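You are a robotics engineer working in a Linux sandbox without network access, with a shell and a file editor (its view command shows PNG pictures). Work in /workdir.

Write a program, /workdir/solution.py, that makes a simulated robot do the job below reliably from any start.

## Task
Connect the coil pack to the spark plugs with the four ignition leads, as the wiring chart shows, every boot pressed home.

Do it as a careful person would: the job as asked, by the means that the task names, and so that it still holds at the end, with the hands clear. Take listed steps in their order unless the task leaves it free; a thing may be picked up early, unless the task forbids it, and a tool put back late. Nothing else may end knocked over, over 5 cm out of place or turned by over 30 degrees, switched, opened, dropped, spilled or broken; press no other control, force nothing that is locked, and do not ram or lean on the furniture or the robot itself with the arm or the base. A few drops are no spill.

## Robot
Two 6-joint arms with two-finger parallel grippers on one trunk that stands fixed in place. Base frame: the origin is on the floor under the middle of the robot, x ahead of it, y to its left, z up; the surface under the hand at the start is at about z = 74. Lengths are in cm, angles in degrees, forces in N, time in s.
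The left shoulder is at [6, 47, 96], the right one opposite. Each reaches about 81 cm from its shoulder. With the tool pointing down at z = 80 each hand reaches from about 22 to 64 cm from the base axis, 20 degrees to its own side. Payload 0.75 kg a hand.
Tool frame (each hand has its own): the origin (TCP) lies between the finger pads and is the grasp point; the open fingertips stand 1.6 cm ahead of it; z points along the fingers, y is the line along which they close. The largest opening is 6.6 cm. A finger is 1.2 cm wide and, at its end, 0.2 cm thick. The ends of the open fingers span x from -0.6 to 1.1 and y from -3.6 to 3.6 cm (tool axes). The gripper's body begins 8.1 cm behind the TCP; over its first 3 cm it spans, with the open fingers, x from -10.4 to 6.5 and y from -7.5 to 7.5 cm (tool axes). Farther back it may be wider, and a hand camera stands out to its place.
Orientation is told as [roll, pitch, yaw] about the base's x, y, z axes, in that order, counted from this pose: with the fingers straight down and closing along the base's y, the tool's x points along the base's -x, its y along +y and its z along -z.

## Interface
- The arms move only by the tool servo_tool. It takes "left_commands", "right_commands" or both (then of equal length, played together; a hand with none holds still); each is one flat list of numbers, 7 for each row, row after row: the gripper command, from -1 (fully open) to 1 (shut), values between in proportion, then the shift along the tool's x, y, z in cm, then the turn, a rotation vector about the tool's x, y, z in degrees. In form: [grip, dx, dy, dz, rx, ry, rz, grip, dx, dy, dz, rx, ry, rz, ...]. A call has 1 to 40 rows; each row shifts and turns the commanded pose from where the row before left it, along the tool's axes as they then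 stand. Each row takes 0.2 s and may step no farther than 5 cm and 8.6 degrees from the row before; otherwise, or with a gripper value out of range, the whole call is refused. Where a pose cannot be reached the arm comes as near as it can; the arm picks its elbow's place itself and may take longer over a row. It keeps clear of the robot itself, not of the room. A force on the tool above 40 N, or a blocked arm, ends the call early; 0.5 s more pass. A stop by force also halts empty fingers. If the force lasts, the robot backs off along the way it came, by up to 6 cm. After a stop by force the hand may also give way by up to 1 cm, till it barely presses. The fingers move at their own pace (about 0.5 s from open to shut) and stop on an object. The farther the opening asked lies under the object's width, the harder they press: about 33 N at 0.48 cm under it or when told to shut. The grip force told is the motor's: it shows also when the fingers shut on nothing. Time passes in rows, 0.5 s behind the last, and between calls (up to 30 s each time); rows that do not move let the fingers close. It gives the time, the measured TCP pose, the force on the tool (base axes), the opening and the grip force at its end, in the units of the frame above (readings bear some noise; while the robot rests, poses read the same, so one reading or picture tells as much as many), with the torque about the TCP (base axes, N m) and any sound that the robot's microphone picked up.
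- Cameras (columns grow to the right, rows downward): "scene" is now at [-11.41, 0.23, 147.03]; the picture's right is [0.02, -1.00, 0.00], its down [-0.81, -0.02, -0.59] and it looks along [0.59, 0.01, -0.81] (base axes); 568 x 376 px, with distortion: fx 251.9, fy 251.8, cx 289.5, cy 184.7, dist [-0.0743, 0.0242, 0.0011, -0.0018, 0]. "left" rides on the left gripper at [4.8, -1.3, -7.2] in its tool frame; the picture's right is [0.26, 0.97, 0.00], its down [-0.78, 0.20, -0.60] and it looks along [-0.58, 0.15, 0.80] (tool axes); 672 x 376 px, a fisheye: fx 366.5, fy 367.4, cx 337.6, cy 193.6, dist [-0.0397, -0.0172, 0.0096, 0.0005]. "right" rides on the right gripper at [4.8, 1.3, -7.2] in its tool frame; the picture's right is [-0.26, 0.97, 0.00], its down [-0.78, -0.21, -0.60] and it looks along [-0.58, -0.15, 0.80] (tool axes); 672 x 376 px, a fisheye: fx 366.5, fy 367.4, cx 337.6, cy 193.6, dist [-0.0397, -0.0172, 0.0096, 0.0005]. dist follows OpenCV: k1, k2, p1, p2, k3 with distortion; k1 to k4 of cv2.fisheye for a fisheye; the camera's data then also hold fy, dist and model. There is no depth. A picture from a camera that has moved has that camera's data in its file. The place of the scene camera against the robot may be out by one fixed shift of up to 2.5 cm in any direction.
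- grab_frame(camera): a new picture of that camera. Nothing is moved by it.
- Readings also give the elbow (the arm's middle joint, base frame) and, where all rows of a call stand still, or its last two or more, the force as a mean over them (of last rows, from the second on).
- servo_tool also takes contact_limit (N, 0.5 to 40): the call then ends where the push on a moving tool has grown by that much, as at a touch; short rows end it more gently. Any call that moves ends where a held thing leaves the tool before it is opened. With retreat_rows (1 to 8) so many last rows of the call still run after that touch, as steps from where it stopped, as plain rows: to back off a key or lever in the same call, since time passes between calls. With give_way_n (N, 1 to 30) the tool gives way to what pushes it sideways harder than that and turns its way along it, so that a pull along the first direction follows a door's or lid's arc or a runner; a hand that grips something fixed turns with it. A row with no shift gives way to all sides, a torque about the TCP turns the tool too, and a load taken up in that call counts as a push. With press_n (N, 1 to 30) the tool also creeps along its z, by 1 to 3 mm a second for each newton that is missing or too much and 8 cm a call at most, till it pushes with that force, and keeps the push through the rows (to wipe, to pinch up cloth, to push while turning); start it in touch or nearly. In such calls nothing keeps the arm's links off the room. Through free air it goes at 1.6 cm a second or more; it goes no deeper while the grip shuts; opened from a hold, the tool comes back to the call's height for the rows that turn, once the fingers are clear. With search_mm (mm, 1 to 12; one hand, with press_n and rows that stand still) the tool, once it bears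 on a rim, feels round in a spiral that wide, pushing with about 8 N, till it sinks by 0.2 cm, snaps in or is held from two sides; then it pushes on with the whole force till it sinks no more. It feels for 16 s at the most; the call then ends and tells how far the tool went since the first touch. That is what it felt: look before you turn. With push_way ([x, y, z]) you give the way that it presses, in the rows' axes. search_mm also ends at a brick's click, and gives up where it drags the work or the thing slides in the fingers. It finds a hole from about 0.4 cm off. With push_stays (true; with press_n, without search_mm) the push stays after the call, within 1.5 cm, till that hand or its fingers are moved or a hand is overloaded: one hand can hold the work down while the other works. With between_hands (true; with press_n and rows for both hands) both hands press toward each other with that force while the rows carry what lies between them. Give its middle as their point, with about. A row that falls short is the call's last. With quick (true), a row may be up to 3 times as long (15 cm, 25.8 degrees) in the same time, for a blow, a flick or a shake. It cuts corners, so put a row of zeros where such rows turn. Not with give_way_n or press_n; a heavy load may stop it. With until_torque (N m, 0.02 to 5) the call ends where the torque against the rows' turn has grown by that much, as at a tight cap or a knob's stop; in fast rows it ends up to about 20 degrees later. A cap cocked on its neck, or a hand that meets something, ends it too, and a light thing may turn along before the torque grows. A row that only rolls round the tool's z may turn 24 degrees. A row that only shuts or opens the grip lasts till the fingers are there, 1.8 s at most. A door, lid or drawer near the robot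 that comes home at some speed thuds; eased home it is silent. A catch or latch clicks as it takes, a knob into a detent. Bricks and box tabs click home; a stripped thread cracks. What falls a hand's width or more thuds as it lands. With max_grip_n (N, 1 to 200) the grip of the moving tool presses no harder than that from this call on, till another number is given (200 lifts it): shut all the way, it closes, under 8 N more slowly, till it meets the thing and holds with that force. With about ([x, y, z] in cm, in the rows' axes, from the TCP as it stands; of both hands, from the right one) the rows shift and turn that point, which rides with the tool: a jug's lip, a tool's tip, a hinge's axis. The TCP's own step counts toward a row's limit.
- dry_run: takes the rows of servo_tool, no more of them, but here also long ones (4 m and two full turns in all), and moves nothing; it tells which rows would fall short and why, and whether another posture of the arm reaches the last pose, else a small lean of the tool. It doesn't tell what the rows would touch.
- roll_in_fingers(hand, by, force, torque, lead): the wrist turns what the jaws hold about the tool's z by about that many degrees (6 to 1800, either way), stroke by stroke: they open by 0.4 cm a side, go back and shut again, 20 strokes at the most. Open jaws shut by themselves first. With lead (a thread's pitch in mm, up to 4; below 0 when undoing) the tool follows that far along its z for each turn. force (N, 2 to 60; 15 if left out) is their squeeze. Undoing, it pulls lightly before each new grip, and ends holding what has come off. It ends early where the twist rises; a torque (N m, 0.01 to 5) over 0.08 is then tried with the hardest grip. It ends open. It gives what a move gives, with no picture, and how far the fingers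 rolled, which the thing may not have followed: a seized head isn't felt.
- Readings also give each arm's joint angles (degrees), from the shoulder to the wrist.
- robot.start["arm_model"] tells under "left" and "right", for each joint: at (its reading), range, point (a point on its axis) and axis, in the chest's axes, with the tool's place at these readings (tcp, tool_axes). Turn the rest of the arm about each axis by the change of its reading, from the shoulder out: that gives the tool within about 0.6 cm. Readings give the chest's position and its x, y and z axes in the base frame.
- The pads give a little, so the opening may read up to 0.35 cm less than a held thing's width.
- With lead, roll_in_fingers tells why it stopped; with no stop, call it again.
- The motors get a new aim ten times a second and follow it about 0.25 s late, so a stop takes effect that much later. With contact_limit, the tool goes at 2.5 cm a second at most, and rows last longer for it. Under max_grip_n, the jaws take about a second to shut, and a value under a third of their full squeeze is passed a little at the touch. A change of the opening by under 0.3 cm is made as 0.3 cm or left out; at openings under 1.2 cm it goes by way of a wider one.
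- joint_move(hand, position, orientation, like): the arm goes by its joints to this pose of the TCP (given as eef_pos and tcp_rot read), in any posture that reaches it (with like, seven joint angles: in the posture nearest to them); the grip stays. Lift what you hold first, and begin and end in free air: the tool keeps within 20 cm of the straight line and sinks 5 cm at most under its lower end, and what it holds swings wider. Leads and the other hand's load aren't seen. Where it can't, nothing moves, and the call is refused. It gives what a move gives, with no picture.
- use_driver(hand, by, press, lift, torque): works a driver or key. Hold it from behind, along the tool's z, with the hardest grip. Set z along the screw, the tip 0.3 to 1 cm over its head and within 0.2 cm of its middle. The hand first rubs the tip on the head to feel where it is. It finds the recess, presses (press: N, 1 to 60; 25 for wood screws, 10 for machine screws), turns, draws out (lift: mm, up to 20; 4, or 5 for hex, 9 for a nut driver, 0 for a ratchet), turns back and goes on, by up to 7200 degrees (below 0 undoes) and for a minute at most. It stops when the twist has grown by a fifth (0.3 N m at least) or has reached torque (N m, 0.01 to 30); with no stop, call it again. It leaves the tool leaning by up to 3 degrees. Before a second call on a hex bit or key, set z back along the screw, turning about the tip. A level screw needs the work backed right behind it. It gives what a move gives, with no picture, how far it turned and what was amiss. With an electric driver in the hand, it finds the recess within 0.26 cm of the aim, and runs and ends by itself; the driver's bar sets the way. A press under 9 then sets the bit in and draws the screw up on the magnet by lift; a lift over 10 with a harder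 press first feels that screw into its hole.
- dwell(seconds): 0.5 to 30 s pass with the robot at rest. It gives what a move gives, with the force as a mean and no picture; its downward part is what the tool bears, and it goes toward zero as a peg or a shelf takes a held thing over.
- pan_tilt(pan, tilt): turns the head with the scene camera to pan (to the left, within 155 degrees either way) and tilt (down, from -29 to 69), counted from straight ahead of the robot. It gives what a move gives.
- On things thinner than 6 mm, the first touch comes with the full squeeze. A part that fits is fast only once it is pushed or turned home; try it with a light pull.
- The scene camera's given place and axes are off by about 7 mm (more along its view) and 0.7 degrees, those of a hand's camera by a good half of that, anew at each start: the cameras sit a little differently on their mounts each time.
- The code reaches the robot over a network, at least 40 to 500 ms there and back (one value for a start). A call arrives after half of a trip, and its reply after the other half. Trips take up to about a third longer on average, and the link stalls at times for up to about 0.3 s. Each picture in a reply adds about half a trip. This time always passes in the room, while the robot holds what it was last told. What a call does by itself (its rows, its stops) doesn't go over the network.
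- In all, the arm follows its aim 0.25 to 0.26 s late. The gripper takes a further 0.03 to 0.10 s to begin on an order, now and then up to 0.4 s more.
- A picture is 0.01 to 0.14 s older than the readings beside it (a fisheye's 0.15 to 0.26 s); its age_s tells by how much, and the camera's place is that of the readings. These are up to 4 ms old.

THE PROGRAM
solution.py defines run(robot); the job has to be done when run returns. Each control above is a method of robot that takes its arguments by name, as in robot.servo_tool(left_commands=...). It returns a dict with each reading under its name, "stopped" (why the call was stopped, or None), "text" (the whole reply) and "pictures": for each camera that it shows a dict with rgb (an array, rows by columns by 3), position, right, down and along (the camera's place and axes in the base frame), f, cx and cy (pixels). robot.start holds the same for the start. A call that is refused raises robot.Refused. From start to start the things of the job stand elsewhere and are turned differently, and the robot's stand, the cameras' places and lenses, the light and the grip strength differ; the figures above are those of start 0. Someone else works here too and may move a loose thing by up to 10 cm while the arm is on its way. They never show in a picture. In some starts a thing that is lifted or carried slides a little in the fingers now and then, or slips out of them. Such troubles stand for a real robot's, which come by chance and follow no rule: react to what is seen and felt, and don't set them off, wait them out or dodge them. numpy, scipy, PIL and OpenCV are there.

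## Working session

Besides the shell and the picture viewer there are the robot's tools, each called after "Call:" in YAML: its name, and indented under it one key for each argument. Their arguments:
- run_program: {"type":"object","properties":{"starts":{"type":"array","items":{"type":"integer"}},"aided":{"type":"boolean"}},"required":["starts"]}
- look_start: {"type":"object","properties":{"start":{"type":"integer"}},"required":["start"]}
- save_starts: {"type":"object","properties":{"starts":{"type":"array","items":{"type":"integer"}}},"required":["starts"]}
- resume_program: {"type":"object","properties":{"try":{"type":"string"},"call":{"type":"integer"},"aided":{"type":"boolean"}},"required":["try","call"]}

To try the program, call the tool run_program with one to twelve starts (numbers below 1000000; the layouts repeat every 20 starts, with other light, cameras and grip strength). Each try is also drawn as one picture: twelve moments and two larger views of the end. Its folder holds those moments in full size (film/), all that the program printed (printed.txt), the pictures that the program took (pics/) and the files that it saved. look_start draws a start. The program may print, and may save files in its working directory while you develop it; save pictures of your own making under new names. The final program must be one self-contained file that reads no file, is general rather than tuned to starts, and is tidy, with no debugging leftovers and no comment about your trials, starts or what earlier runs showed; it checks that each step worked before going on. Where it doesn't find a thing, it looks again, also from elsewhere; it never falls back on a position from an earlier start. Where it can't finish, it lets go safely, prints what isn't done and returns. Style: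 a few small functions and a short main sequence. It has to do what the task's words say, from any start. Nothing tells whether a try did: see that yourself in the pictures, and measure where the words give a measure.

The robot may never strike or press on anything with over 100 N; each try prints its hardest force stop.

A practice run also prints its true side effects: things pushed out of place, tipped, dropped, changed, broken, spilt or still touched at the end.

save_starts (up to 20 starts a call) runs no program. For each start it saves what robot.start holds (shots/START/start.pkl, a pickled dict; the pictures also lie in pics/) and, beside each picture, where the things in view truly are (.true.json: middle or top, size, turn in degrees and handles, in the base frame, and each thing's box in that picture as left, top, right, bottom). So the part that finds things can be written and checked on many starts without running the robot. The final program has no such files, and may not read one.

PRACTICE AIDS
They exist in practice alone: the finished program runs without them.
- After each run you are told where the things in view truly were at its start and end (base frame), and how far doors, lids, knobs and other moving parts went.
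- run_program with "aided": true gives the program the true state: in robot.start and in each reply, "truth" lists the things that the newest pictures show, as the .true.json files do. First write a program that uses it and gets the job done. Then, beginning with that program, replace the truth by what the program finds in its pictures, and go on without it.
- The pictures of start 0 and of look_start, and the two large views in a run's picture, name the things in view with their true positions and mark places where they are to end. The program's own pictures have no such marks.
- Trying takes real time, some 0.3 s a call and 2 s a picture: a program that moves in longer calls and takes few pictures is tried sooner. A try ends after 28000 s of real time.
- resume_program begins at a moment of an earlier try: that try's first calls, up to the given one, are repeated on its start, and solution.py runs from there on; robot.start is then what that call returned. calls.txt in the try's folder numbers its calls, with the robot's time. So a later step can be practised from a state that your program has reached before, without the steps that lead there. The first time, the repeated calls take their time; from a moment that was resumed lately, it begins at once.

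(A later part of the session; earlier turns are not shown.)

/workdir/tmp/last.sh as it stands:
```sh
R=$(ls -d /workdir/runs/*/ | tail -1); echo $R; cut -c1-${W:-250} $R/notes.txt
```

```bash
cd /workdir; sh tmp/last.sh
```

```text
/workdir/runs/008_start0/
start tip [-0.03 -0.02 -1.19] d [-0.06 -0.04 -1.  ] tcp [ 43.39 -10.37  86.96] aim-read [0.09 0.   0.05] [0.01 0.01 0.01] F [-3.7, -2.2, 1.4] [0.13, -0.22, 0.07] w 2.45
down tip [-0.03 -0.02 -1.19] d [-0.06 -0.04 -1.  ] tcp [ 43.39 -10.36  86.95] aim-read [0.26 0.1  0.15] [ 0.01 -0.01 -0.38] F [-6.8, -6.5, 8.3] [-0.31, 0.35, 0.2] w 2.45
down tip [-0.08 -0.06 -1.19] d [-0.07 -0.05 -1.  ] tcp [ 43.41 -10.32  86.91] aim-read [0.21 0.51 0.3 ] [-0.01 -0.05 -0.75] F [-10.9, -10.1, 13.1] [-0.3, 0.32, 0.38] w 2.45
down tip [-0.07 -0.07 -1.19] d [-0.07 -0.05 -1.  ] tcp [ 43.46 -10.31  86.88] aim-read [0.17 1.   0.08] [-0.05 -0.07 -1.12] F [-13.4, -12.6, 15.2] [-0.28, 0.13, 0.14] w 2.45
down tip [-0.07 -0.07 -1.29] d [-0.07 -0.05 -1.  ] tcp [ 43.48 -10.31  86.85] aim-read [ 0.1   1.5  -0.03] [-0.06 -0.08 -1.5 ] F [-18.3, -15.2, 19.4] [-0.4, 0.12, 0.06] w 2.45
down tip [-0.07 -0.07 -1.29] d [-0.07 -0.05 -1.  ] tcp [ 43.54 -10.29  86.78] aim-read [ 0.08  1.9  -0.33] [-0.11 -0.11 -1.84] F [-19.3, -17.4, 22.1] [-0.38, 0.23, -0.06] w 2.45
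down tip [-0.02 -0.03 -1.29] d [-0.06 -0.04 -1.  ] tcp [ 43.6  -10.29  86.71] aim-read [ 0.04  2.19 -0.53] [-0.17 -0.12 -2.17] F [-20.1, -18.6, 25.0] [-0.41, 0.27, -0.07] w 2.41
   call 8 servo_tool {} {'stopped': 'stopped in row 3 (right hand): the force on the tool passed its limit at 41 N (the readings are from after the stop); the commanded pose is now the measured one'}
down tip [-0.02 -0.03 -1.39] d [-0.06 -0.04 -1.  ] tcp [ 43.6  -10.29  86.62] aim-read [0. 0. 0.] [0. 0. 0.] F [-6.6, -4.9, 3.2] [-0.04, 0.01, -0.04] w 2.41
up tip [-0.02 -0.03 -1.39] d [-0.06 -0.04 -1.  ] tcp [ 43.56 -10.32  86.63] aim-read [ 0.  -0.2 -0. ] [0.03 0.03 0.4 ] F [0.2, 1.0, -4.5] [0.19, -0.2, -0.08] w 2.41
up tip [-0.07  0.   -1.4 ] d [-0.04 -0.03 -1.  ] tcp [ 43.48 -10.31  86.62] aim-read [-0.06 -0.6   0.24] [0.11 0.03 0.81] F [2.1, 1.8, -8.2] [0.2, -0.21, -0.06] w 2.41
up tip [-0.07 -0.1  -1.  ] d [-0.04 -0.03 -1.  ] tcp [ 43.45 -10.35  86.96] aim-read [-0.05 -0.7   0.19] [0.13 0.08 0.88] F [2.2, 3.2, -6.6] [0.12, -0.1, -0.08] w 2.41
up tip [-0.02  0.04 -0.6 ] d [-0.03 -0.02 -1.  ] tcp [ 43.43 -10.35  87.41] aim-read [-0.05 -0.7   0.19] [0.15 0.09 0.83] F [1.8, 2.6, -7.7] [0.11, -0.08, -0.07] w 2.41
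up tip [-0.02 -0.06 -0.5 ] d [-0.03 -0.02 -1.  ] tcp [ 43.42 -10.41  87.53] aim-read [-0.17 -1.1   0.24] [0.15 0.16 1.12] F [0.7, 1.4, -7.2] [0.1, -0.07, -0.06] w 2.41
up tip [-0.02 -0.06  0.1 ] d [-0.03 -0.02 -1.  ] tcp [ 43.43 -10.41  88.1 ] aim-read [-0.25 -1.    0.2 ] [0.14 0.18 0.95] F [1.6, 1.0, -7.4] [0.08, -0.07, -0.06] w 2.41
```

```bash
cd /workdir; ls; ls runs; wc -l src/*.py dev/*.py; cat src/10_geometry.py src/20_engine.py
```

```text
dev
pics
runs
shots
solution.py
src
start0
tmp
002_start1
003_start0
004_start0
004_start3
004_start9
005_start0
006_start0
007_start0
008_start0
  152 src/10_geometry.py
  142 src/20_engine.py
  135 src/30_arm.py
  149 src/40_room.py
   50 dev/aid.py
  116 dev/base0.py
   33 dev/exp1.py
   16 dev/exp2.py
   21 dev/exp3.py
   60 dev/exp4.py
   17 dev/exp5.py
   17 dev/fake.py
   25 dev/load.py
   41 dev/spy.py
  974 total
"""Connects the coil pack to the spark plugs as the wiring chart shows.

Lengths are in cm, angles in degrees, forces in N. Poses are 4 x 4 matrices in the base frame.
"""
import itertools
from dataclasses import dataclass, field

import cv2
import numpy as np
from numpy.linalg import inv, norm
from scipy.optimize import least_squares, linear_sum_assignment
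from scipy.spatial.transform import Rotation

TABLE = 74.0
UP = np.array([0.0, 0.0, 1.0])
TOOL_DOWN = np.diag([-1.0, 1.0, -1.0])


class Trouble(Exception):
    """A step did not work out."""


# ---------------------------------------------------------------- geometry

def unit(v):
    return np.asarray(v, float) / (norm(v, axis=-1, keepdims=True) + 1e-12)


def spin(axis, angle):
    """The rotation about the x, y or z axis (0, 1, 2)."""
    c, s = np.cos(np.radians(angle)), np.sin(np.radians(angle))
    i, j = (axis + 1) % 3, (axis + 2) % 3
    R = np.eye(3)
    R[i, i], R[j, j], R[j, i], R[i, j] = c, c, s, -s
    return R


def turn(vector):
    return cv2.Rodrigues(np.radians(np.asarray(vector, float)))[0]


def turn_of(R):
    return Rotation.from_matrix(R).as_rotvec(degrees=True)


def pose(R, p):
    T = np.eye(4)
    T[:3, :3], T[:3, 3] = R, p
    return T


def nudge(d):
    """The pose made of a rotation vector and a shift."""
    return pose(turn(d[:3]), d[3:6])


def gap(A, B):
    """The rotation vector and shift that lead from pose A to pose B, in A's axes."""
    D = inv(A) @ B
    return np.r_[turn_of(D[:3, :3]), D[:3, 3]]


def shifted(T, by):
    return pose(T[:3, :3], T[:3, 3] + by)


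def apply(T, points):
    return np.asarray(points, float) @ T[:3, :3].T + T[:3, 3]


def between(A, B, step):
    """Evenly spaced poses on the straight way from A to B, without A."""
    d = gap(A, B)
    n = int(max(1, np.ceil(norm(d[3:]) / step), np.ceil(norm(d[:3]) / 6)))
    return [A @ nudge(d * k / n) for k in range(1, n + 1)]


def grid(*axes):
    return np.array(list(itertools.product(*axes)), float)


# ---------------------------------------------------------------- cameras

class View:
    """A picture together with the lens and the pose of the camera that took it."""

    def __init__(self, picture):
        self.rgb = picture["rgb"].astype(np.float32)
        self.size = np.array(self.rgb.shape[1::-1])
        self.fisheye = picture["model"] == "fisheye"
        self.k = picture["dist"]
        self.focal = np.array([picture["f"], picture["fy"]])
        self.centre = np.array([picture["cx"], picture["cy"]])
        u, _, v = np.linalg.svd(np.column_stack([picture[a] for a in ("right", "down", "along")]))
        self.T = pose(u @ v, picture["position"])
        self.hidden = np.zeros(self.rgb.shape[:2], np.uint8)

    @property
    def eye(self):
        return self.T[:3, 3]

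    def distort(self, xy):
        k, r2 = self.k, (xy ** 2).sum(-1, keepdims=True)
        if self.fisheye:
            return xy * (1 + r2 * (k[0] + r2 * (k[1] + r2 * (k[2] + r2 * k[3]))))
        p = np.array([k[3], k[2]])
        return xy * (1 + r2 * (k[0] + r2 * (k[1] + r2 * k[4])) + 2 * (xy @ p)[..., None]) + r2 * p

    def pixels(self, points, T=None):
        T = self.T if T is None else T
        P = (np.asarray(points, float) - T[:3, 3]) @ T[:3, :3]
        xy, z = P[..., :2], P[..., 2:]
        xy = unit(xy) * np.arctan2(norm(xy, axis=-1, keepdims=True), z) if self.fisheye else xy / np.maximum(z, 1)
        return self.distort(xy) * self.focal + self.centre

    def rays(self, pixels):
        seen = (np.asarray(pixels, float) - self.centre) / self.focal
        xy = seen.copy()
        for _ in range(6):
            xy += seen - self.distort(xy)
        r = norm(xy, axis=-1, keepdims=True)
        v = [unit(xy) * np.sin(r), np.cos(r)] if self.fisheye else [xy, np.ones_like(r)]
        return unit(np.concatenate(v, -1)) @ self.T[:3, :3].T

    def on_plane(self, pixels, point, normal=UP):
        v = self.rays(pixels)
        return self.eye + v * (((point - self.eye) @ normal) / (v @ normal))[..., None]

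    def shows(self, pixels):
        """Whether these pixels lie in the picture and clear of the hands."""
        inside = ((pixels > 1) & (pixels < self.size - 2)).all(-1)
        return inside & (sample(self.hidden, pixels) == 0)


def sample(image, pixels):
    """The image's values at fractional pixels."""
    px = np.asarray(pixels, np.float32)
    flat = np.resize(px.reshape(-1, 2), (px.size // 2048 + 1, 1024, 2))
    values = cv2.remap(image, flat, None, cv2.INTER_LINEAR, borderMode=cv2.BORDER_REPLICATE)
    return values.reshape(-1, *image.shape[2:])[:px.size // 2].reshape(px.shape[:-1] + image.shape[2:])


def peak(scores):
    """The best place in a map of scores, as an offset from its middle, and the score there."""
    y, x = np.unravel_index(scores.argmax(), scores.shape)
    if not (0 < x < scores.shape[1] - 1 and 0 < y < scores.shape[0] - 1):
        return np.zeros(2), 0.0
    w = scores[y - 1:y + 2, x - 1:x + 2].astype(float)
    mixed = (w[2, 2] + w[0, 0] - w[0, 2] - w[2, 0]) / 4
    H = [[w[1, 2] + w[1, 0] - 2 * w[1, 1] - 1e-9, mixed], [mixed, w[2, 1] + w[0, 1] - 2 * w[1, 1] - 1e-9]]
    fine = -np.linalg.solve(H, [(w[1, 2] - w[1, 0]) / 2, (w[2, 1] - w[0, 1]) / 2])
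    return np.array([x, y]) + np.clip(fine, -1, 1) - (np.array(scores.shape[::-1]) - 1) / 2, w[1, 1]


# ---------------------------------------------------------------- the engine and its landmarks
# Engine frame: on the table under the middle of the plug wells, x away from the coil pack, y along the row.

WELLS = {name: np.array([0.0, 7.0 * (1.5 - i), 7.5]) for i, name in enumerate("1234")}
TOWERS = {name: np.array([-12.5, 3.6 * (1.5 - i), 6.16]) for i, name in enumerate("ABCD")}
STROKES = {
    "1": [[-46, 59, 8, 86, 5, -81], [-46, -82, 55, -82]],
    "2": [[-48, 54, -23, 83, 37, 76, 47, 27, -45, -61, -54, -82, 52, -83]],
    "3": [[-50, 61, 14, 89, 51, 40, -4, 0, 48, -23, 42, -74, -18, -85, -52, -56]],
    "4": [[33, -85, 29, 92, -66, -41, 61, -45]],
    "A": [[-49, -56, 0, 63, 50, -56], [-37, -21, 38, -20]],
    "B": [[26, 0, 42, 39, 19, 55, -43, 55, -43, -55, 32, -53, 51, -28, 28, 4, -46, 3]],
    "C": [[47, 39, 12, 60, -34, 48, -50, 0, -32, -48, 17, -58, 49, -35]],
    "D": [[41, -34, 43, 32, 14, 54, -43, 55, -43, -55, 19, -52, 48, -18, 49, 17, 41, -34]],
}


def glyph(name, width):
    """A label as an image of 100 px a cm."""
    image = np.zeros((401, 401), np.uint8)
    lines = [np.reshape(s, (-1, 2)) * [1, -1] + 200 for s in STROKES[name]]
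    return cv2.polylines(image, lines, False, 255, width).astype(np.float32)


def rings(*bands):
    """Concentric discs (radius, brightness), from the largest on, as an image of 100 px a cm."""
    image = np.zeros((401, 401), np.float32)
    for radius, value in bands:
        cv2.circle(image, (200, 200), round(radius * 100), value, -1)
    return image


@dataclass(eq=False)
class Mark:
    """A flat landmark in the engine frame."""
    name: str
    point: np.ndarray
    image: np.ndarray
    half: float
    up: tuple = (1.0, 0.0, 0.0)


MARKS = (
    [Mark("well " + n, p, rings((3, 53), (1.37, 127), (0.77, 29)), 1.6) for n, p in WELLS.items()]
    + [Mark("tower " + n, p, rings((3, 57), (0.51, 125), (0.37, 29)), 0.62) for n, p in TOWERS.items()]
    + [Mark("digit " + n, p + [-3, 0, 0], glyph(n, 36), 1.35) for n, p in WELLS.items()]
    + [Mark("letter " + n, p + [-1.9, 0, -2.21], glyph(n, 25), 0.88) for n, p in TOWERS.items()]
    + [Mark("port " + n, p + [-6, 0, -5.48], rings((3, 75), (1.18, 21)), 1.3, (0, 0, 1)) for n, p in WELLS.items()]
)


def mark_scores(view, E, mark, reach):
    """Where the mark should show, and how well it fits at each shift of up to reach pixels from there."""
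    right, up, point = E[:3, :3] @ [0, -1, 0], E[:3, :3] @ mark.up, apply(E, mark.point)
    normal, distance = np.cross(right, up), norm(view.eye - point)
    middle = view.pixels(point)
    corners = view.pixels(point + mark.half * grid((-1, 1), (-1, 1)) @ [right, up])
    low, high = np.floor(corners.min(0)).astype(int), np.ceil(corners.max(0)).astype(int) + 1
    if (view.eye - point) @ normal < 0.25 * distance or (low < -reach).any() or (high > view.size + reach).any():
        return None
    px = np.stack(np.meshgrid(*map(np.arange, low, high)), -1)
    uv = (view.on_plane(px, point, normal) - point) @ np.column_stack([right, -up])
    mask = (np.abs(uv).max(-1) < mark.half) & (norm(uv, axis=-1) < 1.15 * mark.half)
    smooth = cv2.GaussianBlur(mark.image, (0, 0), 50 * distance / view.focal[0])
    template = cv2.GaussianBlur(sample(smooth, uv * 100 + 200), (0, 0), 0.7)
    green = cv2.copyMakeBorder(view.rgb[..., 1], *[2 * reach] * 4, cv2.BORDER_CONSTANT, value=40)
    window = green[low[1] + reach:high[1] + 3 * reach, low[0] + reach:high[0] + 3 * reach]
    scores = cv2.matchTemplate(window, template, cv2.TM_CCOEFF_NORMED, mask=mask.astype(np.float32))
    return middle, np.where(np.abs(scores) < 1.001, scores, 0)


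def match_near(view, E, reach):
    """The marks that show within reach pixels of their expected places."""
    found = {}
    for mark in MARKS:
        result = mark_scores(view, E, mark, reach)
        if result:
            offset, score = peak(result[1])
            if score > 0.85 and view.shows(result[0] + offset):
                found[mark] = result[0] + offset
    return found


def match_wide(view, E, reach=90):
    """The labels and wells, found by the turn and shift of the picture that most of them agree on."""
    hits = []
    for mark in MARKS:
        result = mark.name.startswith(("well", "digit", "letter")) and mark_scores(view, E, mark, reach)
        if result:
            middle, scores = result
            for y, x in np.argwhere((scores == cv2.dilate(scores, np.ones((15, 15)))) & (scores > 0.7)):
                hits.append((mark, complex(*middle), complex(*(middle + [x - reach, y - reach])), scores[y, x]))
    hits = sorted(hits, key=lambda h: -h[3])[:60]
    best = {}
    for a, b in itertools.combinations(hits, 2):
        scale = (a[2] - b[2]) / (a[1] - b[1]) if abs(a[1] - b[1]) > 40 else 0
        if abs(scale - 1) < 0.25:
            agreed = {h[0]: h for h in hits[::-1] if abs(a[2] + scale * (h[1] - a[1]) - h[2]) < 9}
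            best = max(best, agreed, key=lambda d: sum(h[3] ** 2 for h in d.values()))
    return {mark: np.array([h[2].real, h[2].imag]) for mark, h in best.items()}


def fit_camera(view, E, found, degrees, cm):
    """Moves the view's camera to fit the marks, within the given doubt. Returns the fit's Jacobian."""
    points, seen = apply(E, [m.point for m in found]), np.array(list(found.values()))
    doubt = np.repeat([degrees, cm], 3)
    fit = least_squares(lambda d: np.r_[(view.pixels(points, view.T @ nudge(d)) - seen).ravel() / 0.25, d / doubt],
                        np.zeros(6), loss="soft_l1")
    view.T = view.T @ nudge(fit.x)
    return fit.jac


def register(view, E, wide):
    """Sets the view's camera by the engine's marks. Returns the pose's covariance, or None with too few marks."""
    before = view.T
    if wide:
        found = match_wide(view, E)
        if len(found) >= 4:
            fit_camera(view, E, found, 4, 2)
    for reach in (8, 3):
        found = match_near(view, E, reach)
        if len(found) < 6:
            view.T = before
            return None
        J = fit_camera(view, E, found, 4, 2)
    return inv(J.T @ J)


def spot_engine(view):
    """The rough pose of the engine, from its red cover in a scene picture."""
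    r, g, b = view.rgb.transpose(2, 0, 1)
    count, labels = cv2.connectedComponents(((r > 1.8 * g) & (r > 1.8 * b) & (r > 45)).astype(np.uint8))
    covers = []
    for i in range(1, count):
        points = view.on_plane(np.argwhere(labels == i)[:, ::-1], UP * (TABLE + 7.5))
        low, high = np.percentile(points, [2, 98], axis=0)
        middle = (low + high) / 2
        if 25 < middle[0] < 70 and abs(middle[1]) < 30 and 20 < high[1] - low[1] < 36 and 6 < high[0] - low[0] < 20:
            covers.append((len(points), middle[0] + 3.5, middle[1]))
    return pose(np.eye(3), [*max(covers)[1:], TABLE]) if covers else None
```

```bash
cd /workdir; cat src/30_arm.py src/40_room.py
```

```text
# ---------------------------------------------------------------- the arms

FLANGE = np.array([[0.0, 0.0, 1.0], [0.0, 1.0, 0.0], [-1.0, 0.0, 0.0]])
MID_POSTURE = np.array([55.0, 25.0, 80.0, 0.0, 70.0, 20.0])
ERROR_DOUBT = np.r_[1.2, 1.0, 1.2, 3.0, 2.0, 3.0, [0.3] * 6, [0.4] * 3, [0.35] * 3]
PLAY = np.array([[-0.17, 0.17], [-0.65, 0.05], [-0.15, 0.25]])  # the least lead that moves the first three joints
WIDEST = 6.6


class Arm:
    """One arm. Its poses and joint angles q are the true ones: readings corrected by the calibration."""

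    def __init__(self, robot, side):
        model = robot.start["arm_model"][side]
        points = np.array(model["point"])
        upper = points[3] - points[1]
        self.robot, self.side, self.sign = robot, side, 1 if side == "left" else -1
        self.mirror = np.array([-self.sign, 1, 1, -self.sign, 1, -self.sign])
        self.shoulder = points[1] + robot.start["chest position"]
        self.lengths = norm(upper), norm(points[5] - points[3]), norm(model["tcp"] - points[5])
        self.bend = np.degrees(np.arctan2(norm(upper[:2]), upper[2])) * np.sign(upper[0]) - model["at"][1]
        self.limits = np.delete(model["range"], 2, 0) + np.array([7, -7])
        self.errors = np.zeros(18)  # joint offsets, joint slopes, the camera's turn and shift on its mount
        self.reading = robot.start
        self.aim = self.read_pose()
        self.mount = inv(self.aim) @ View(robot.start["pictures"][side]).T
        self.opening = WIDEST

    def chain(self, q):
        """The elbow, the wrist and the tool's pose."""
        a = q * self.mirror
        base = spin(2, a[0])
        elbow = self.shoulder + base @ spin(1, a[1] + self.bend - 90)[:, 0] * self.lengths[0]
        fore = base @ spin(1, a[1] + a[2] - 90)
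        wrist = elbow + fore[:, 0] * self.lengths[1]
        hand = fore @ spin(0, a[3]) @ spin(1, a[4]) @ spin(0, a[5])
        return elbow, wrist, pose(hand @ FLANGE, wrist + hand[:, 0] * self.lengths[2])

    def tool(self, q):
        return self.chain(q)[2]

    def solve(self, T):
        """The joint angles for a pose, with the elbow up and the wrist bent forward; a stretched arm if too far."""
        upper, fore, hand = self.lengths
        w = T[:3, 3] - T[:3, 2] * hand - self.shoulder
        fold = np.arccos(np.clip((w @ w - upper ** 2 - fore ** 2) / (2 * upper * fore), -1, 1))
        lean = np.arctan2(norm(w[:2]), w[2]) - np.arctan2(fore * np.sin(fold), upper + fore * np.cos(fold))
        swing, lean, fold = np.degrees([np.arctan2(w[1], w[0]), lean, fold])
        M = (spin(2, swing) @ spin(1, lean + fold - 90)).T @ T[:3, :3] @ FLANGE.T
        wrist = np.arctan2(M[1, 0], -M[2, 0]), np.arccos(np.clip(M[0, 0], -1, 1)), np.arctan2(M[0, 1], M[0, 2])
        return np.r_[swing, lean - self.bend, fold + self.bend, np.degrees(wrist)] * self.mirror

    def ease(self, q):
        """How many degrees the joints are from their limits and from a stretched elbow or wrist."""
        return min((q - self.limits[:, 0]).min(), (self.limits[:, 1] - q).min(), q[2] - 27, q[4] - 12, 150 - q[2])

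    def slip(self, q, errors=None):
        """What the true joint angles have beyond their readings."""
        errors = self.errors if errors is None else errors
        return errors[:6] + errors[6:12] * np.radians(q - MID_POSTURE)

    def camera(self, q_read, errors=None):
        errors = self.errors if errors is None else errors
        return self.tool(q_read + self.slip(q_read, errors)) @ self.mount @ nudge(errors[12:])

    @property
    def lens(self):
        """The camera's pose in the tool frame."""
        return self.mount @ nudge(self.errors[12:])

    def read(self, name):
        return self.reading[f"{self.side}_{name}"]

    def read_pose(self):
        R = Rotation.from_euler("xyz", self.read("tcp_rot"), degrees=True).as_matrix()
        return pose(R @ TOOL_DOWN, self.read("eef_pos"))

    @property
    def q(self):
        q = self.solve(self.read_pose())
        return q + self.slip(q)

    @property
    def T(self):
        return self.tool(self.q)

    def order(self, q):
        """The pose to command for true joint angles."""
        return self.tool(q - self.slip(q - self.slip(q)))

    def send(self, poses, **options):
        """Plays commanded poses, one a row, and tells whether they ran to their end."""
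        rows = []
        for B in poses:
            d = gap(self.aim, B)
            n = int(max(1, np.ceil(norm(d[:3]) / 8.4), np.ceil(norm(d[3:]) / 4.8)))
            start = self.aim
            for k in range(1, n + 1):
                step = gap(self.aim, start @ nudge(d * k / n))
                rows.append([1 - 2 * self.opening / WIDEST, *step[3:], *step[:3]])
                self.aim = start @ nudge(d * k / n)
        for i in range(0, len(rows), 40):
            commands = {self.side + "_commands": np.ravel(rows[i:i + 40]).tolist()}
            self.reading = self.robot.servo_tool(**commands, **options)
            if self.reading["stopped"]:
                self.aim = self.read_pose()
                return False
        return True

    def follow(self, path, **options):
        return self.send([self.order(q) for q in path], **options)

    def line(self, T, step=2.0, **options):
        return self.follow([self.solve(P) for P in between(self.T, T, step)], **options)

    def fingers(self, opening):
        self.opening = opening
        self.send([self.aim] * 2)

    def settle(self, point, goal, within=0.08, tries=8):
        """Works a point of the tool frame onto the goal in spite of the joints' friction. Returns what is left."""
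        for attempt in range(tries + 1):
            q = self.q
            here = apply(self.tool(q), point)
            if norm(goal - here) < within or attempt == tries:
                return norm(goal - here)
            J = np.array([apply(self.tool(q + d), point) - here for d in np.eye(6)[:3]]).T
            need = np.linalg.solve(J, goal - here)
            ordered, read = self.solve(self.aim), self.solve(self.read_pose())
            lead = (ordered - read)[:3]
            lead = np.where(need > 0, np.maximum(lead, PLAY[:, 1]), np.minimum(lead, PLAY[:, 0]))
            ordered[:3] = np.where(np.abs(need) * norm(J, axis=0) > within / 2, read[:3] + need + lead, ordered[:3])
            self.send([self.tool(ordered)])


# ---------------------------------------------------------------- moving about and looking

ENGINE_BOXES = np.array([[[-18, -17.5, -5], [9, 17.5, 0.5]], [[-6.3, -15, 0], [6.3, 15, 7.7]],
                         [[-15.6, -7.7, 0], [-10.2, 7.7, 4]], [[-13.4, -6.3, 0], [-11.6, 6.3, 6.2]]])
HAND_BODY = np.vstack([grid((-2.3, 2.3), np.linspace(-7.7, 7.7, 7), (-7.5, -10)),  # the fingers' rail
                       grid((4.4, 6.5), (-2.2, 2.2), (-7.3, -9.3)),  # the camera
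                       grid((-7, -10.4), (-3, 3), (-10, -13.5)),  # the bracket
                       grid((-3.5, 3.5), (-3.5, 3.5), (-14, -17, -20))])
FINGER = np.array([[1.6, -0.5, 1.1, 0.25], [0, -0.9, 1.5, 0.9], [-1.5, -1.4, 1.9, 1.6], [-3, -2, 2.4, 2.3],
                   [-5.3, -2.7, 3.1, 2.8]])  # sections: z, from x, to x, thickness


def finger_points(opening):
    """Corners of both fingers' sections in the tool frame."""
    return np.array([[x, side * (opening / 2 + out), z] for side in (-1, 1)
                     for z, x0, x1, thick in FINGER for x in (x0, x1) for out in (0, thick)])


def box_distance(points, boxes):
    """Each point's distance from the nearest box, negative inside."""
    outside = np.maximum(boxes[:, 0] - points[:, None], points[:, None] - boxes[:, 1])
    return (norm(np.maximum(outside, 0), axis=-1) + np.minimum(outside.max(-1), 0)).min(1)


class Cell:
    """The robot and what it knows of the room."""

    def __init__(self, robot):
        self.robot = robot
        self.arms = [Arm(robot, "left"), Arm(robot, "right")]
        self.engine = None
        self.sightings = []

    def other(self, arm):
        return self.arms[arm is self.arms[0]]

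    def body(self, arm, q):
        """Points on the hand's body and along the forearm."""
        elbow, wrist, T = arm.chain(q)
        return np.vstack([apply(T, HAND_BODY), np.linspace(elbow, wrist, 7) - 4 * UP])

    def room(self, points):
        """Each point's distance from the table, the engine and the chart."""
        local = apply(inv(self.engine), points)
        chart = np.maximum(0.85 * (8.5 - local[:, 0]) + 0.4 * local[:, 2], np.abs(local[:, 1]) - 36)
        return np.minimum.reduce([local[:, 2], box_distance(local, ENGINE_BOXES), np.maximum(chart, local[:, 2] - 28)])

    def clearance(self, arm, q):
        """How far the arm stays from the room and from the other arm."""
        mine = np.vstack([self.body(arm, q), apply(arm.tool(q), finger_points(arm.opening))])
        other = self.other(arm)
        theirs = np.vstack([self.body(other, other.q), apply(other.T, finger_points(other.opening))])
        return min(self.room(mine).min(), norm(mine[:, None] - theirs, axis=-1).min() - 5)

    def route(self, arm, goal, clear=2.5):
        """A way to the goal, straight or raised, that keeps clear of things."""
        start = arm.q
        floor = min(clear, self.clearance(arm, start) - 0.1, self.clearance(arm, goal) - 0.1)
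        ends = arm.tool(start)[:3, 3], arm.tool(goal)[:3, 3]
        t = np.linspace(0, 1, int(np.abs(goal - start).max() / 7 + norm(ends[1] - ends[0]) / 3) + 3)[1:]
        inward = unit((arm.shoulder - (ends[0] + ends[1]) / 2) * [1, 1, 0])
        for rise, back in sorted(itertools.product((0, 4, 8, 14), (0, 5, 10, 18)), key=sum):
            path = []
            for k in t:
                p = ends[0] + (ends[1] - ends[0]) * k + (rise * UP + back * inward) * np.sin(np.pi * k) ** 0.7
                path.append(arm.solve(pose(arm.tool(start + (goal - start) * k)[:3, :3], p)))
            smooth = np.abs(np.diff([start] + path, axis=0)).max() < 30
            if smooth and all(arm.ease(q) > -4 and self.clearance(arm, q) >= floor for q in path):
                return path
        return None

    def travel(self, arm, goal, **options):
        path = self.route(arm, goal, **options)
        if path is None or not arm.follow(path):
            raise Trouble(f"the {arm.side} arm cannot get to {arm.tool(goal)[:3, 3].round()}")

    def rest(self, arm):
        return arm.solve(pose(spin(2, -20 * arm.sign) @ TOOL_DOWN, [29, 40 * arm.sign, 104]))

    def look(self, arm, wide=False):
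        """A picture from a hand; where the engine shows, it places the camera and adds to the calibration."""
        arm.send([arm.aim])
        view = View(self.robot.grab_frame(camera=arm.side)["pictures"][arm.side])
        q_read = arm.solve(view.T @ inv(arm.mount))
        view.T = arm.camera(q_read)
        covariance = register(view, self.engine, wide)
        if covariance is not None:
            local = inv(self.engine) @ view.T
            weight = np.linalg.cholesky(inv(covariance + np.diag([0.1] * 3 + [0.05] * 3) ** 2)).T
            self.sightings.append((arm, q_read, local, weight))
            self.calibrate()
            view.T = self.engine @ local
        return view

    def calibrate(self):
        """Fits the engine's pose and both arms' errors to all sightings of the engine."""
        def unpack(x):
            return pose(spin(2, x[0]), [x[1], x[2], TABLE]), dict(zip(self.arms, x[3:].reshape(2, -1)))

        def misfit(x):
            E, errors = unpack(x)
            seen = [W @ gap(E @ local, arm.camera(q, errors[arm])) for arm, q, local, W in self.sightings]
            return np.r_[np.ravel(seen), x[3:] / np.tile(ERROR_DOUBT, 2)]

        x = np.r_[turn_of(self.engine[:3, :3])[2], self.engine[:2, 3], self.arms[0].errors, self.arms[1].errors]
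        self.engine, errors = unpack(least_squares(misfit, x, loss="soft_l1", f_scale=2, max_nfev=8, x_scale="jac").x)
        for arm in self.arms:
            arm.errors = errors[arm]

    def viewpoints(self, arm, target, azimuth, elevation, distance, roll=0):
        """Reachable postures that look at the target from about there, the nearest to the wish first."""
        changes = grid((0, -12, 12, -25, 25), (0, -10, 10, -20), (0, 4, 8), (0, -25, 25))
        for d in sorted(changes, key=lambda d: norm(d / [12, 10, 4, 25])):
            R = spin(2, azimuth + d[0]) @ spin(1, elevation + d[1]) @ spin(0, roll + d[3]) @ FLANGE @ spin(2, 90)
            R = R @ spin(2, 15 * arm.sign) @ spin(0, -8)
            sight = spin(2, azimuth + d[0]) @ spin(1, elevation + d[1])[:, 0]
            q = arm.solve(pose(R, target - sight * (distance + d[2])) @ inv(arm.lens))
            if arm.ease(q) > 3 and self.clearance(arm, q) > 5:
                yield q

    def look_at(self, arm, target, *wish, wide=False):
        for q in itertools.islice(self.viewpoints(arm, target, *wish), 6):
            path = self.route(arm, q)
            if path and arm.follow(path):
                return self.look(arm, wide)
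        return None


def set_up(cell):
    """Clears the view, finds the engine and calibrates both arms on it."""
    for arm in cell.arms:
        arm.line(arm.tool(cell.rest(arm)), step=3)
    for tilt in (52, 45, 60):
        cell.robot.pan_tilt(pan=0, tilt=tilt)
        cell.engine = spot_engine(View(cell.robot.grab_frame(camera="scene")["pictures"]["scene"]))
        if cell.engine is not None:
            break
    else:
        raise Trouble("the engine is not in sight")
    for arm in cell.arms:
        for azimuth, elevation, roll in ((25, 55, 0), (55, 35, 0), (60, 65, 70), (90, 60, 30), (-10, 40, 0),
                                         (0, 70, -60), (30, 28, -30)):
            target = apply(cell.engine, [-7, 0, 5])
            cell.look_at(arm, target, -azimuth * arm.sign, elevation, 28, -roll * arm.sign, wide=True)
        cell.travel(arm, cell.rest(arm))
        if sum(s[0] is arm for s in cell.sightings) < 4:
            raise Trouble(f"the {arm.side} hand's camera does not find the engine")
```

```bash
cd /workdir; cat dev/spy.py dev/aid.py dev/load.py; ls dev; cat tmp/last.sh; for f in dev/exp*.py; do echo "== $f"; wc -l $f; done
```

```text
import pickle, time, traceback
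np.set_printoptions(linewidth=220, suppress=True, precision=2)
LOG = []
_out = open('notes.txt', 'w')
def note(*a):
    print(*a, file=_out, flush=True)
class Spy:
    def __init__(s, robot):
        s._r = robot; s.start = robot.start; s.Refused = robot.Refused; s.n = 0; s.truth = robot.start.get('truth'); s.time = 0
    def __getattr__(s, name):
        f = getattr(s._r, name)
        def call(**kw):
            r = f(**kw); s.n += 1; s.truth = r.get('truth', s.truth); s.time = r.get('time', s.time)
            extra = {k: v for k, v in r.items() if not k.startswith(('left', 'right', 'chest', 'head')) and k not in ('text', 'truth', 'pictures', 'time', 'taken', 'stops so far') and not k.startswith('stopped in') and v}
            if extra: note('   call', s.n, name, {k: v for k, v in kw.items() if not isinstance(v, list)}, extra)
            return r
        return call
def keep(tag, view, **kw):
    LOG.append(dict(tag=tag, view={**view.__dict__, 'rgb': view.rgb.astype(np.uint8)}, **kw))
def dump(cell):
    pickle.dump(dict(log=LOG, engine=cell.engine, errors=[a.errors for a in cell.arms]), open('log.pkl', 'wb'))
def show(arm, tag=''):
    note(tag, arm.side, '#%d t=%.0f' % (arm.robot.n, arm.robot.time), 'T', arm.T[:3, 3], 'q', arm.q.round(0), 'lag', (arm.aim[:3, 3] - arm.read_pose()[:3, 3]), 'F', arm.read('contact_force'), 'w', arm.read('width'), arm.read('grasp_force'))
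def truth_boots(robot):
    out = []
    for t in robot.truth:
        if 'boot' in t['name']:
            a, b = np.radians([t['yaw'] + 90, t['tilt']])
            out.append(('black' if 'black' in t['name'] else 'grey', np.array(t['centre']), -np.array([np.cos(a) * np.sin(b), np.sin(a) * np.sin(b), np.cos(b)])))
    return out

def restore(robot, run, start):
    D = pickle.load(open(f'/workdir/runs/{run}/log.pkl', 'rb'))
    now = robot.start
    robot.start = pickle.load(open(f'/workdir/shots/{start}/start.pkl', 'rb'))
    cell = Cell(robot); cell.engine = D['engine']; cell.calibrate = lambda: None
    for a, e in zip(cell.arms, D['errors']):
        a.errors = e; a.reading = now; a.aim = a.read_pose(); a.opening = 0 if a.read('grasp_force') > 5 else a.read('width')
    return cell
LEN={'black':3.5,'grey':2.0};OFF=np.array([.42,.2,0]);GRIP={'black':6.05,'grey':2.8}
def tb(robot,kind,near):
    k,c,d=min([b for b in truth_boots(robot) if b[0]==kind],key=lambda b:norm(b[1]-near))
    return c+OFF+d*LEN[kind],d
def pick(cell,arm,kind,near,alpha=35):
    robot=cell.robot
    tip,d=tb(robot,kind,near);G=tip-d*GRIP[kind];n=unit(-UP+d*d[2]);a=np.radians(alpha)
    z=np.cos(a)*n+np.sin(a)*d;x=np.cos(a)*d-np.sin(a)*n;Rm=np.column_stack([x,np.cross(z,x),z])
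    T=pose(Rm,G-Rm@[.35,0,.3]);low=apply(T,finger_points(3))[:,2].min();T=shifted(T,-z*max(0,TABLE+.1-low)/-z[2])
    note('grip in tool',apply(inv(T),G),'q',arm.solve(T),arm.ease(arm.solve(T)))
    arm.opening=4.2 if kind=='black' else 3.4
    cell.travel(arm,arm.solve(shifted(T,5*UP)));keep('above',cell.look(arm),T=arm.T,truth=truth_boots(robot));show(arm,'above')
    arm.line(shifted(T,1.0*UP),step=1.5);show(arm,'near');note(arm.settle(np.zeros(3),T[:3,3],.1));show(arm,'settled')
    arm.fingers(0);show(arm,'shut');keep('shut',cell.look(arm),T=arm.T,truth=truth_boots(robot))
    arm.line(shifted(T,13*UP));show(arm,'lifted');keep('lifted',cell.look(arm),T=arm.T,truth=truth_boots(robot))
    return G
def inhand(robot,arm,kind):
    tip,d=tb(robot,kind,arm.T[:3,3]);return apply(inv(arm.T),tip),arm.T[:3,:3].T@d
def over(tip,d,hole,yaw):
    y=unit(np.array([0,1,0])-d*d[1]);A=np.column_stack([d,y,np.cross(d,y)])
    Y=spin(2,yaw)[:,1];Rm=np.column_stack([-UP,Y,np.cross(-UP,Y)])@A.T
    return pose(Rm,hole-Rm@tip)
def insert(cell,arm,kind,hole,yaw,depth):
    robot=cell.robot;o=cell.other(arm)
    tip,d=inhand(robot,arm,kind);note('inhand',tip,d)
    cell.travel(arm,arm.solve(over(tip,d,hole+3*UP,yaw)));show(arm,'hover')
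    keep('watch',cell.look_at(o,hole+2*UP,-55*o.sign,30,28),T=arm.T,truth=truth_boots(robot),kind=kind)
    tip,d=inhand(robot,arm,kind);note('inhand',tip,d)
    arm.line(over(tip,d,hole+1.2*UP,yaw),step=.7);note(arm.settle(tip,hole+.5*UP));show(arm,'over')
    keep('own',cell.look(arm),T=arm.T,truth=truth_boots(robot),kind=kind);keep('watch',cell.look(o),T=arm.T,truth=truth_boots(robot),kind=kind)
    note('tip',tb(robot,kind,hole)[0]-hole,apply(arm.T,tip)-hole)
    way=(arm.aim[:3,:3].T@-UP).tolist()
    arm.send([arm.aim]*10,press_n=12,push_way=way,search_mm=4);show(arm,'search')
    note('tip',tb(robot,kind,hole)[0]-hole,apply(arm.T,tip)-hole)
    arm.send([arm.aim]*15,press_n=28,push_way=way);show(arm,'press')
    note('tip',tb(robot,kind,hole)[0]-hole,apply(arm.T,tip)-hole)
    keep('own',cell.look(arm),T=arm.T,truth=truth_boots(robot),kind=kind);keep('watch',cell.look(o),T=arm.T,truth=truth_boots(robot),kind=kind)
    arm.aim=arm.read_pose()
    arm.fingers(3.6 if kind=='black' else 2.6);show(arm,'open')
    arm.send([arm.aim@pose(np.eye(3),[0,0,-k]) for k in(1,2,4,6,8)]);show(arm,'back')
    note('tip',tb(robot,kind,hole)[0]-hole,tb(robot,kind,hole)[1])
    keep('own',cell.look(arm),T=arm.T,truth=truth_boots(robot),kind=kind);keep('watch',cell.look(o),T=arm.T,truth=truth_boots(robot),kind=kind)
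    arm.line(shifted(arm.T,8*UP))
    cell.travel(o,cell.rest(o));cell.travel(arm,cell.rest(arm));resync(arm)
    robot.grab_frame(camera='scene')
def resync(arm):
    q=arm.solve(arm.aim)
    show(arm,'before sync')
    arm.reading=arm.robot.joint_move(hand=arm.side,position=arm.aim[:3,3].tolist(),orientation=Rotation.from_matrix(arm.aim[:3,:3]@TOOL_DOWN).as_euler('xyz',degrees=True).tolist(),like=np.insert(q,2,0).tolist())
    show(arm,'after sync')
import pickle,time,glob,sys,os
exec(''.join(open(f).read() for f in sorted(glob.glob('/workdir/src/[1-8]*.py'))))
np.set_printoptions(linewidth=200,suppress=True,precision=2)
def mk(d):
    v=View.__new__(View);v.__dict__.update(d);v.rgb=v.rgb.astype(np.float32);return v
def load(run):
    D=pickle.load(open(f'/workdir/runs/{run}/log.pkl','rb'))
    for l in D['log']:
        if 'view' in l:l['view']=mk(l['view'])
    return D
def save(name,im): cv2.imwrite(name,np.clip(im,0,255).astype(np.uint8)[...,::-1])
def gam(im,g=.6): return 255*(np.clip(im,0,255)/255)**g
def ortho(v,o,a,b,ra,rb,res,g=.6,lines=1):
    u=np.arange(ra[0]*res,ra[1]*res+1)/res;w=np.arange(rb[0]*res,rb[1]*res+1)/res
    im=np.ascontiguousarray(gam(sample(v.rgb,v.pixels(o+u[None,:,None]*a+w[:,None,None]*b)),g)).astype(np.uint8)
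    if lines:
        for i in range(int(np.ceil(ra[0])),int(ra[1])+1):
            for j in range(int(np.ceil(rb[0])),int(rb[1])+1):
                if i%lines==0 and j%lines==0: cv2.circle(im,(int((i-ra[0])*res),int((j-rb[0])*res)),2 if i==0 or j==0 else 1,(0,255,0) if i%5 and j%5 else (255,0,0),-1)
    return im
def tile(ims,cols):
    H=max(i.shape[0] for i in ims)+2;W=max(i.shape[1] for i in ims)+2
    ims=[np.pad(i,((0,H-i.shape[0]),(0,W-i.shape[1]),(0,0))) for i in ims]
    while len(ims)%cols: ims.append(np.zeros_like(ims[0]))
    return np.vstack([np.hstack(ims[i:i+cols]) for i in range(0,len(ims),cols)])
aid.py
base0.py
exp1.py
exp2.py
exp3.py
exp4.py
exp5.py
fake.py
load.py
spy.py
R=$(ls -d /workdir/runs/*/ | tail -1); echo $R; cut -c1-${W:-250} $R/notes.txt
== dev/exp1.py
33 dev/exp1.py
== dev/exp2.py
16 dev/exp2.py
== dev/exp3.py
21 dev/exp3.py
== dev/exp4.py
60 dev/exp4.py
== dev/exp5.py
17 dev/exp5.py
```

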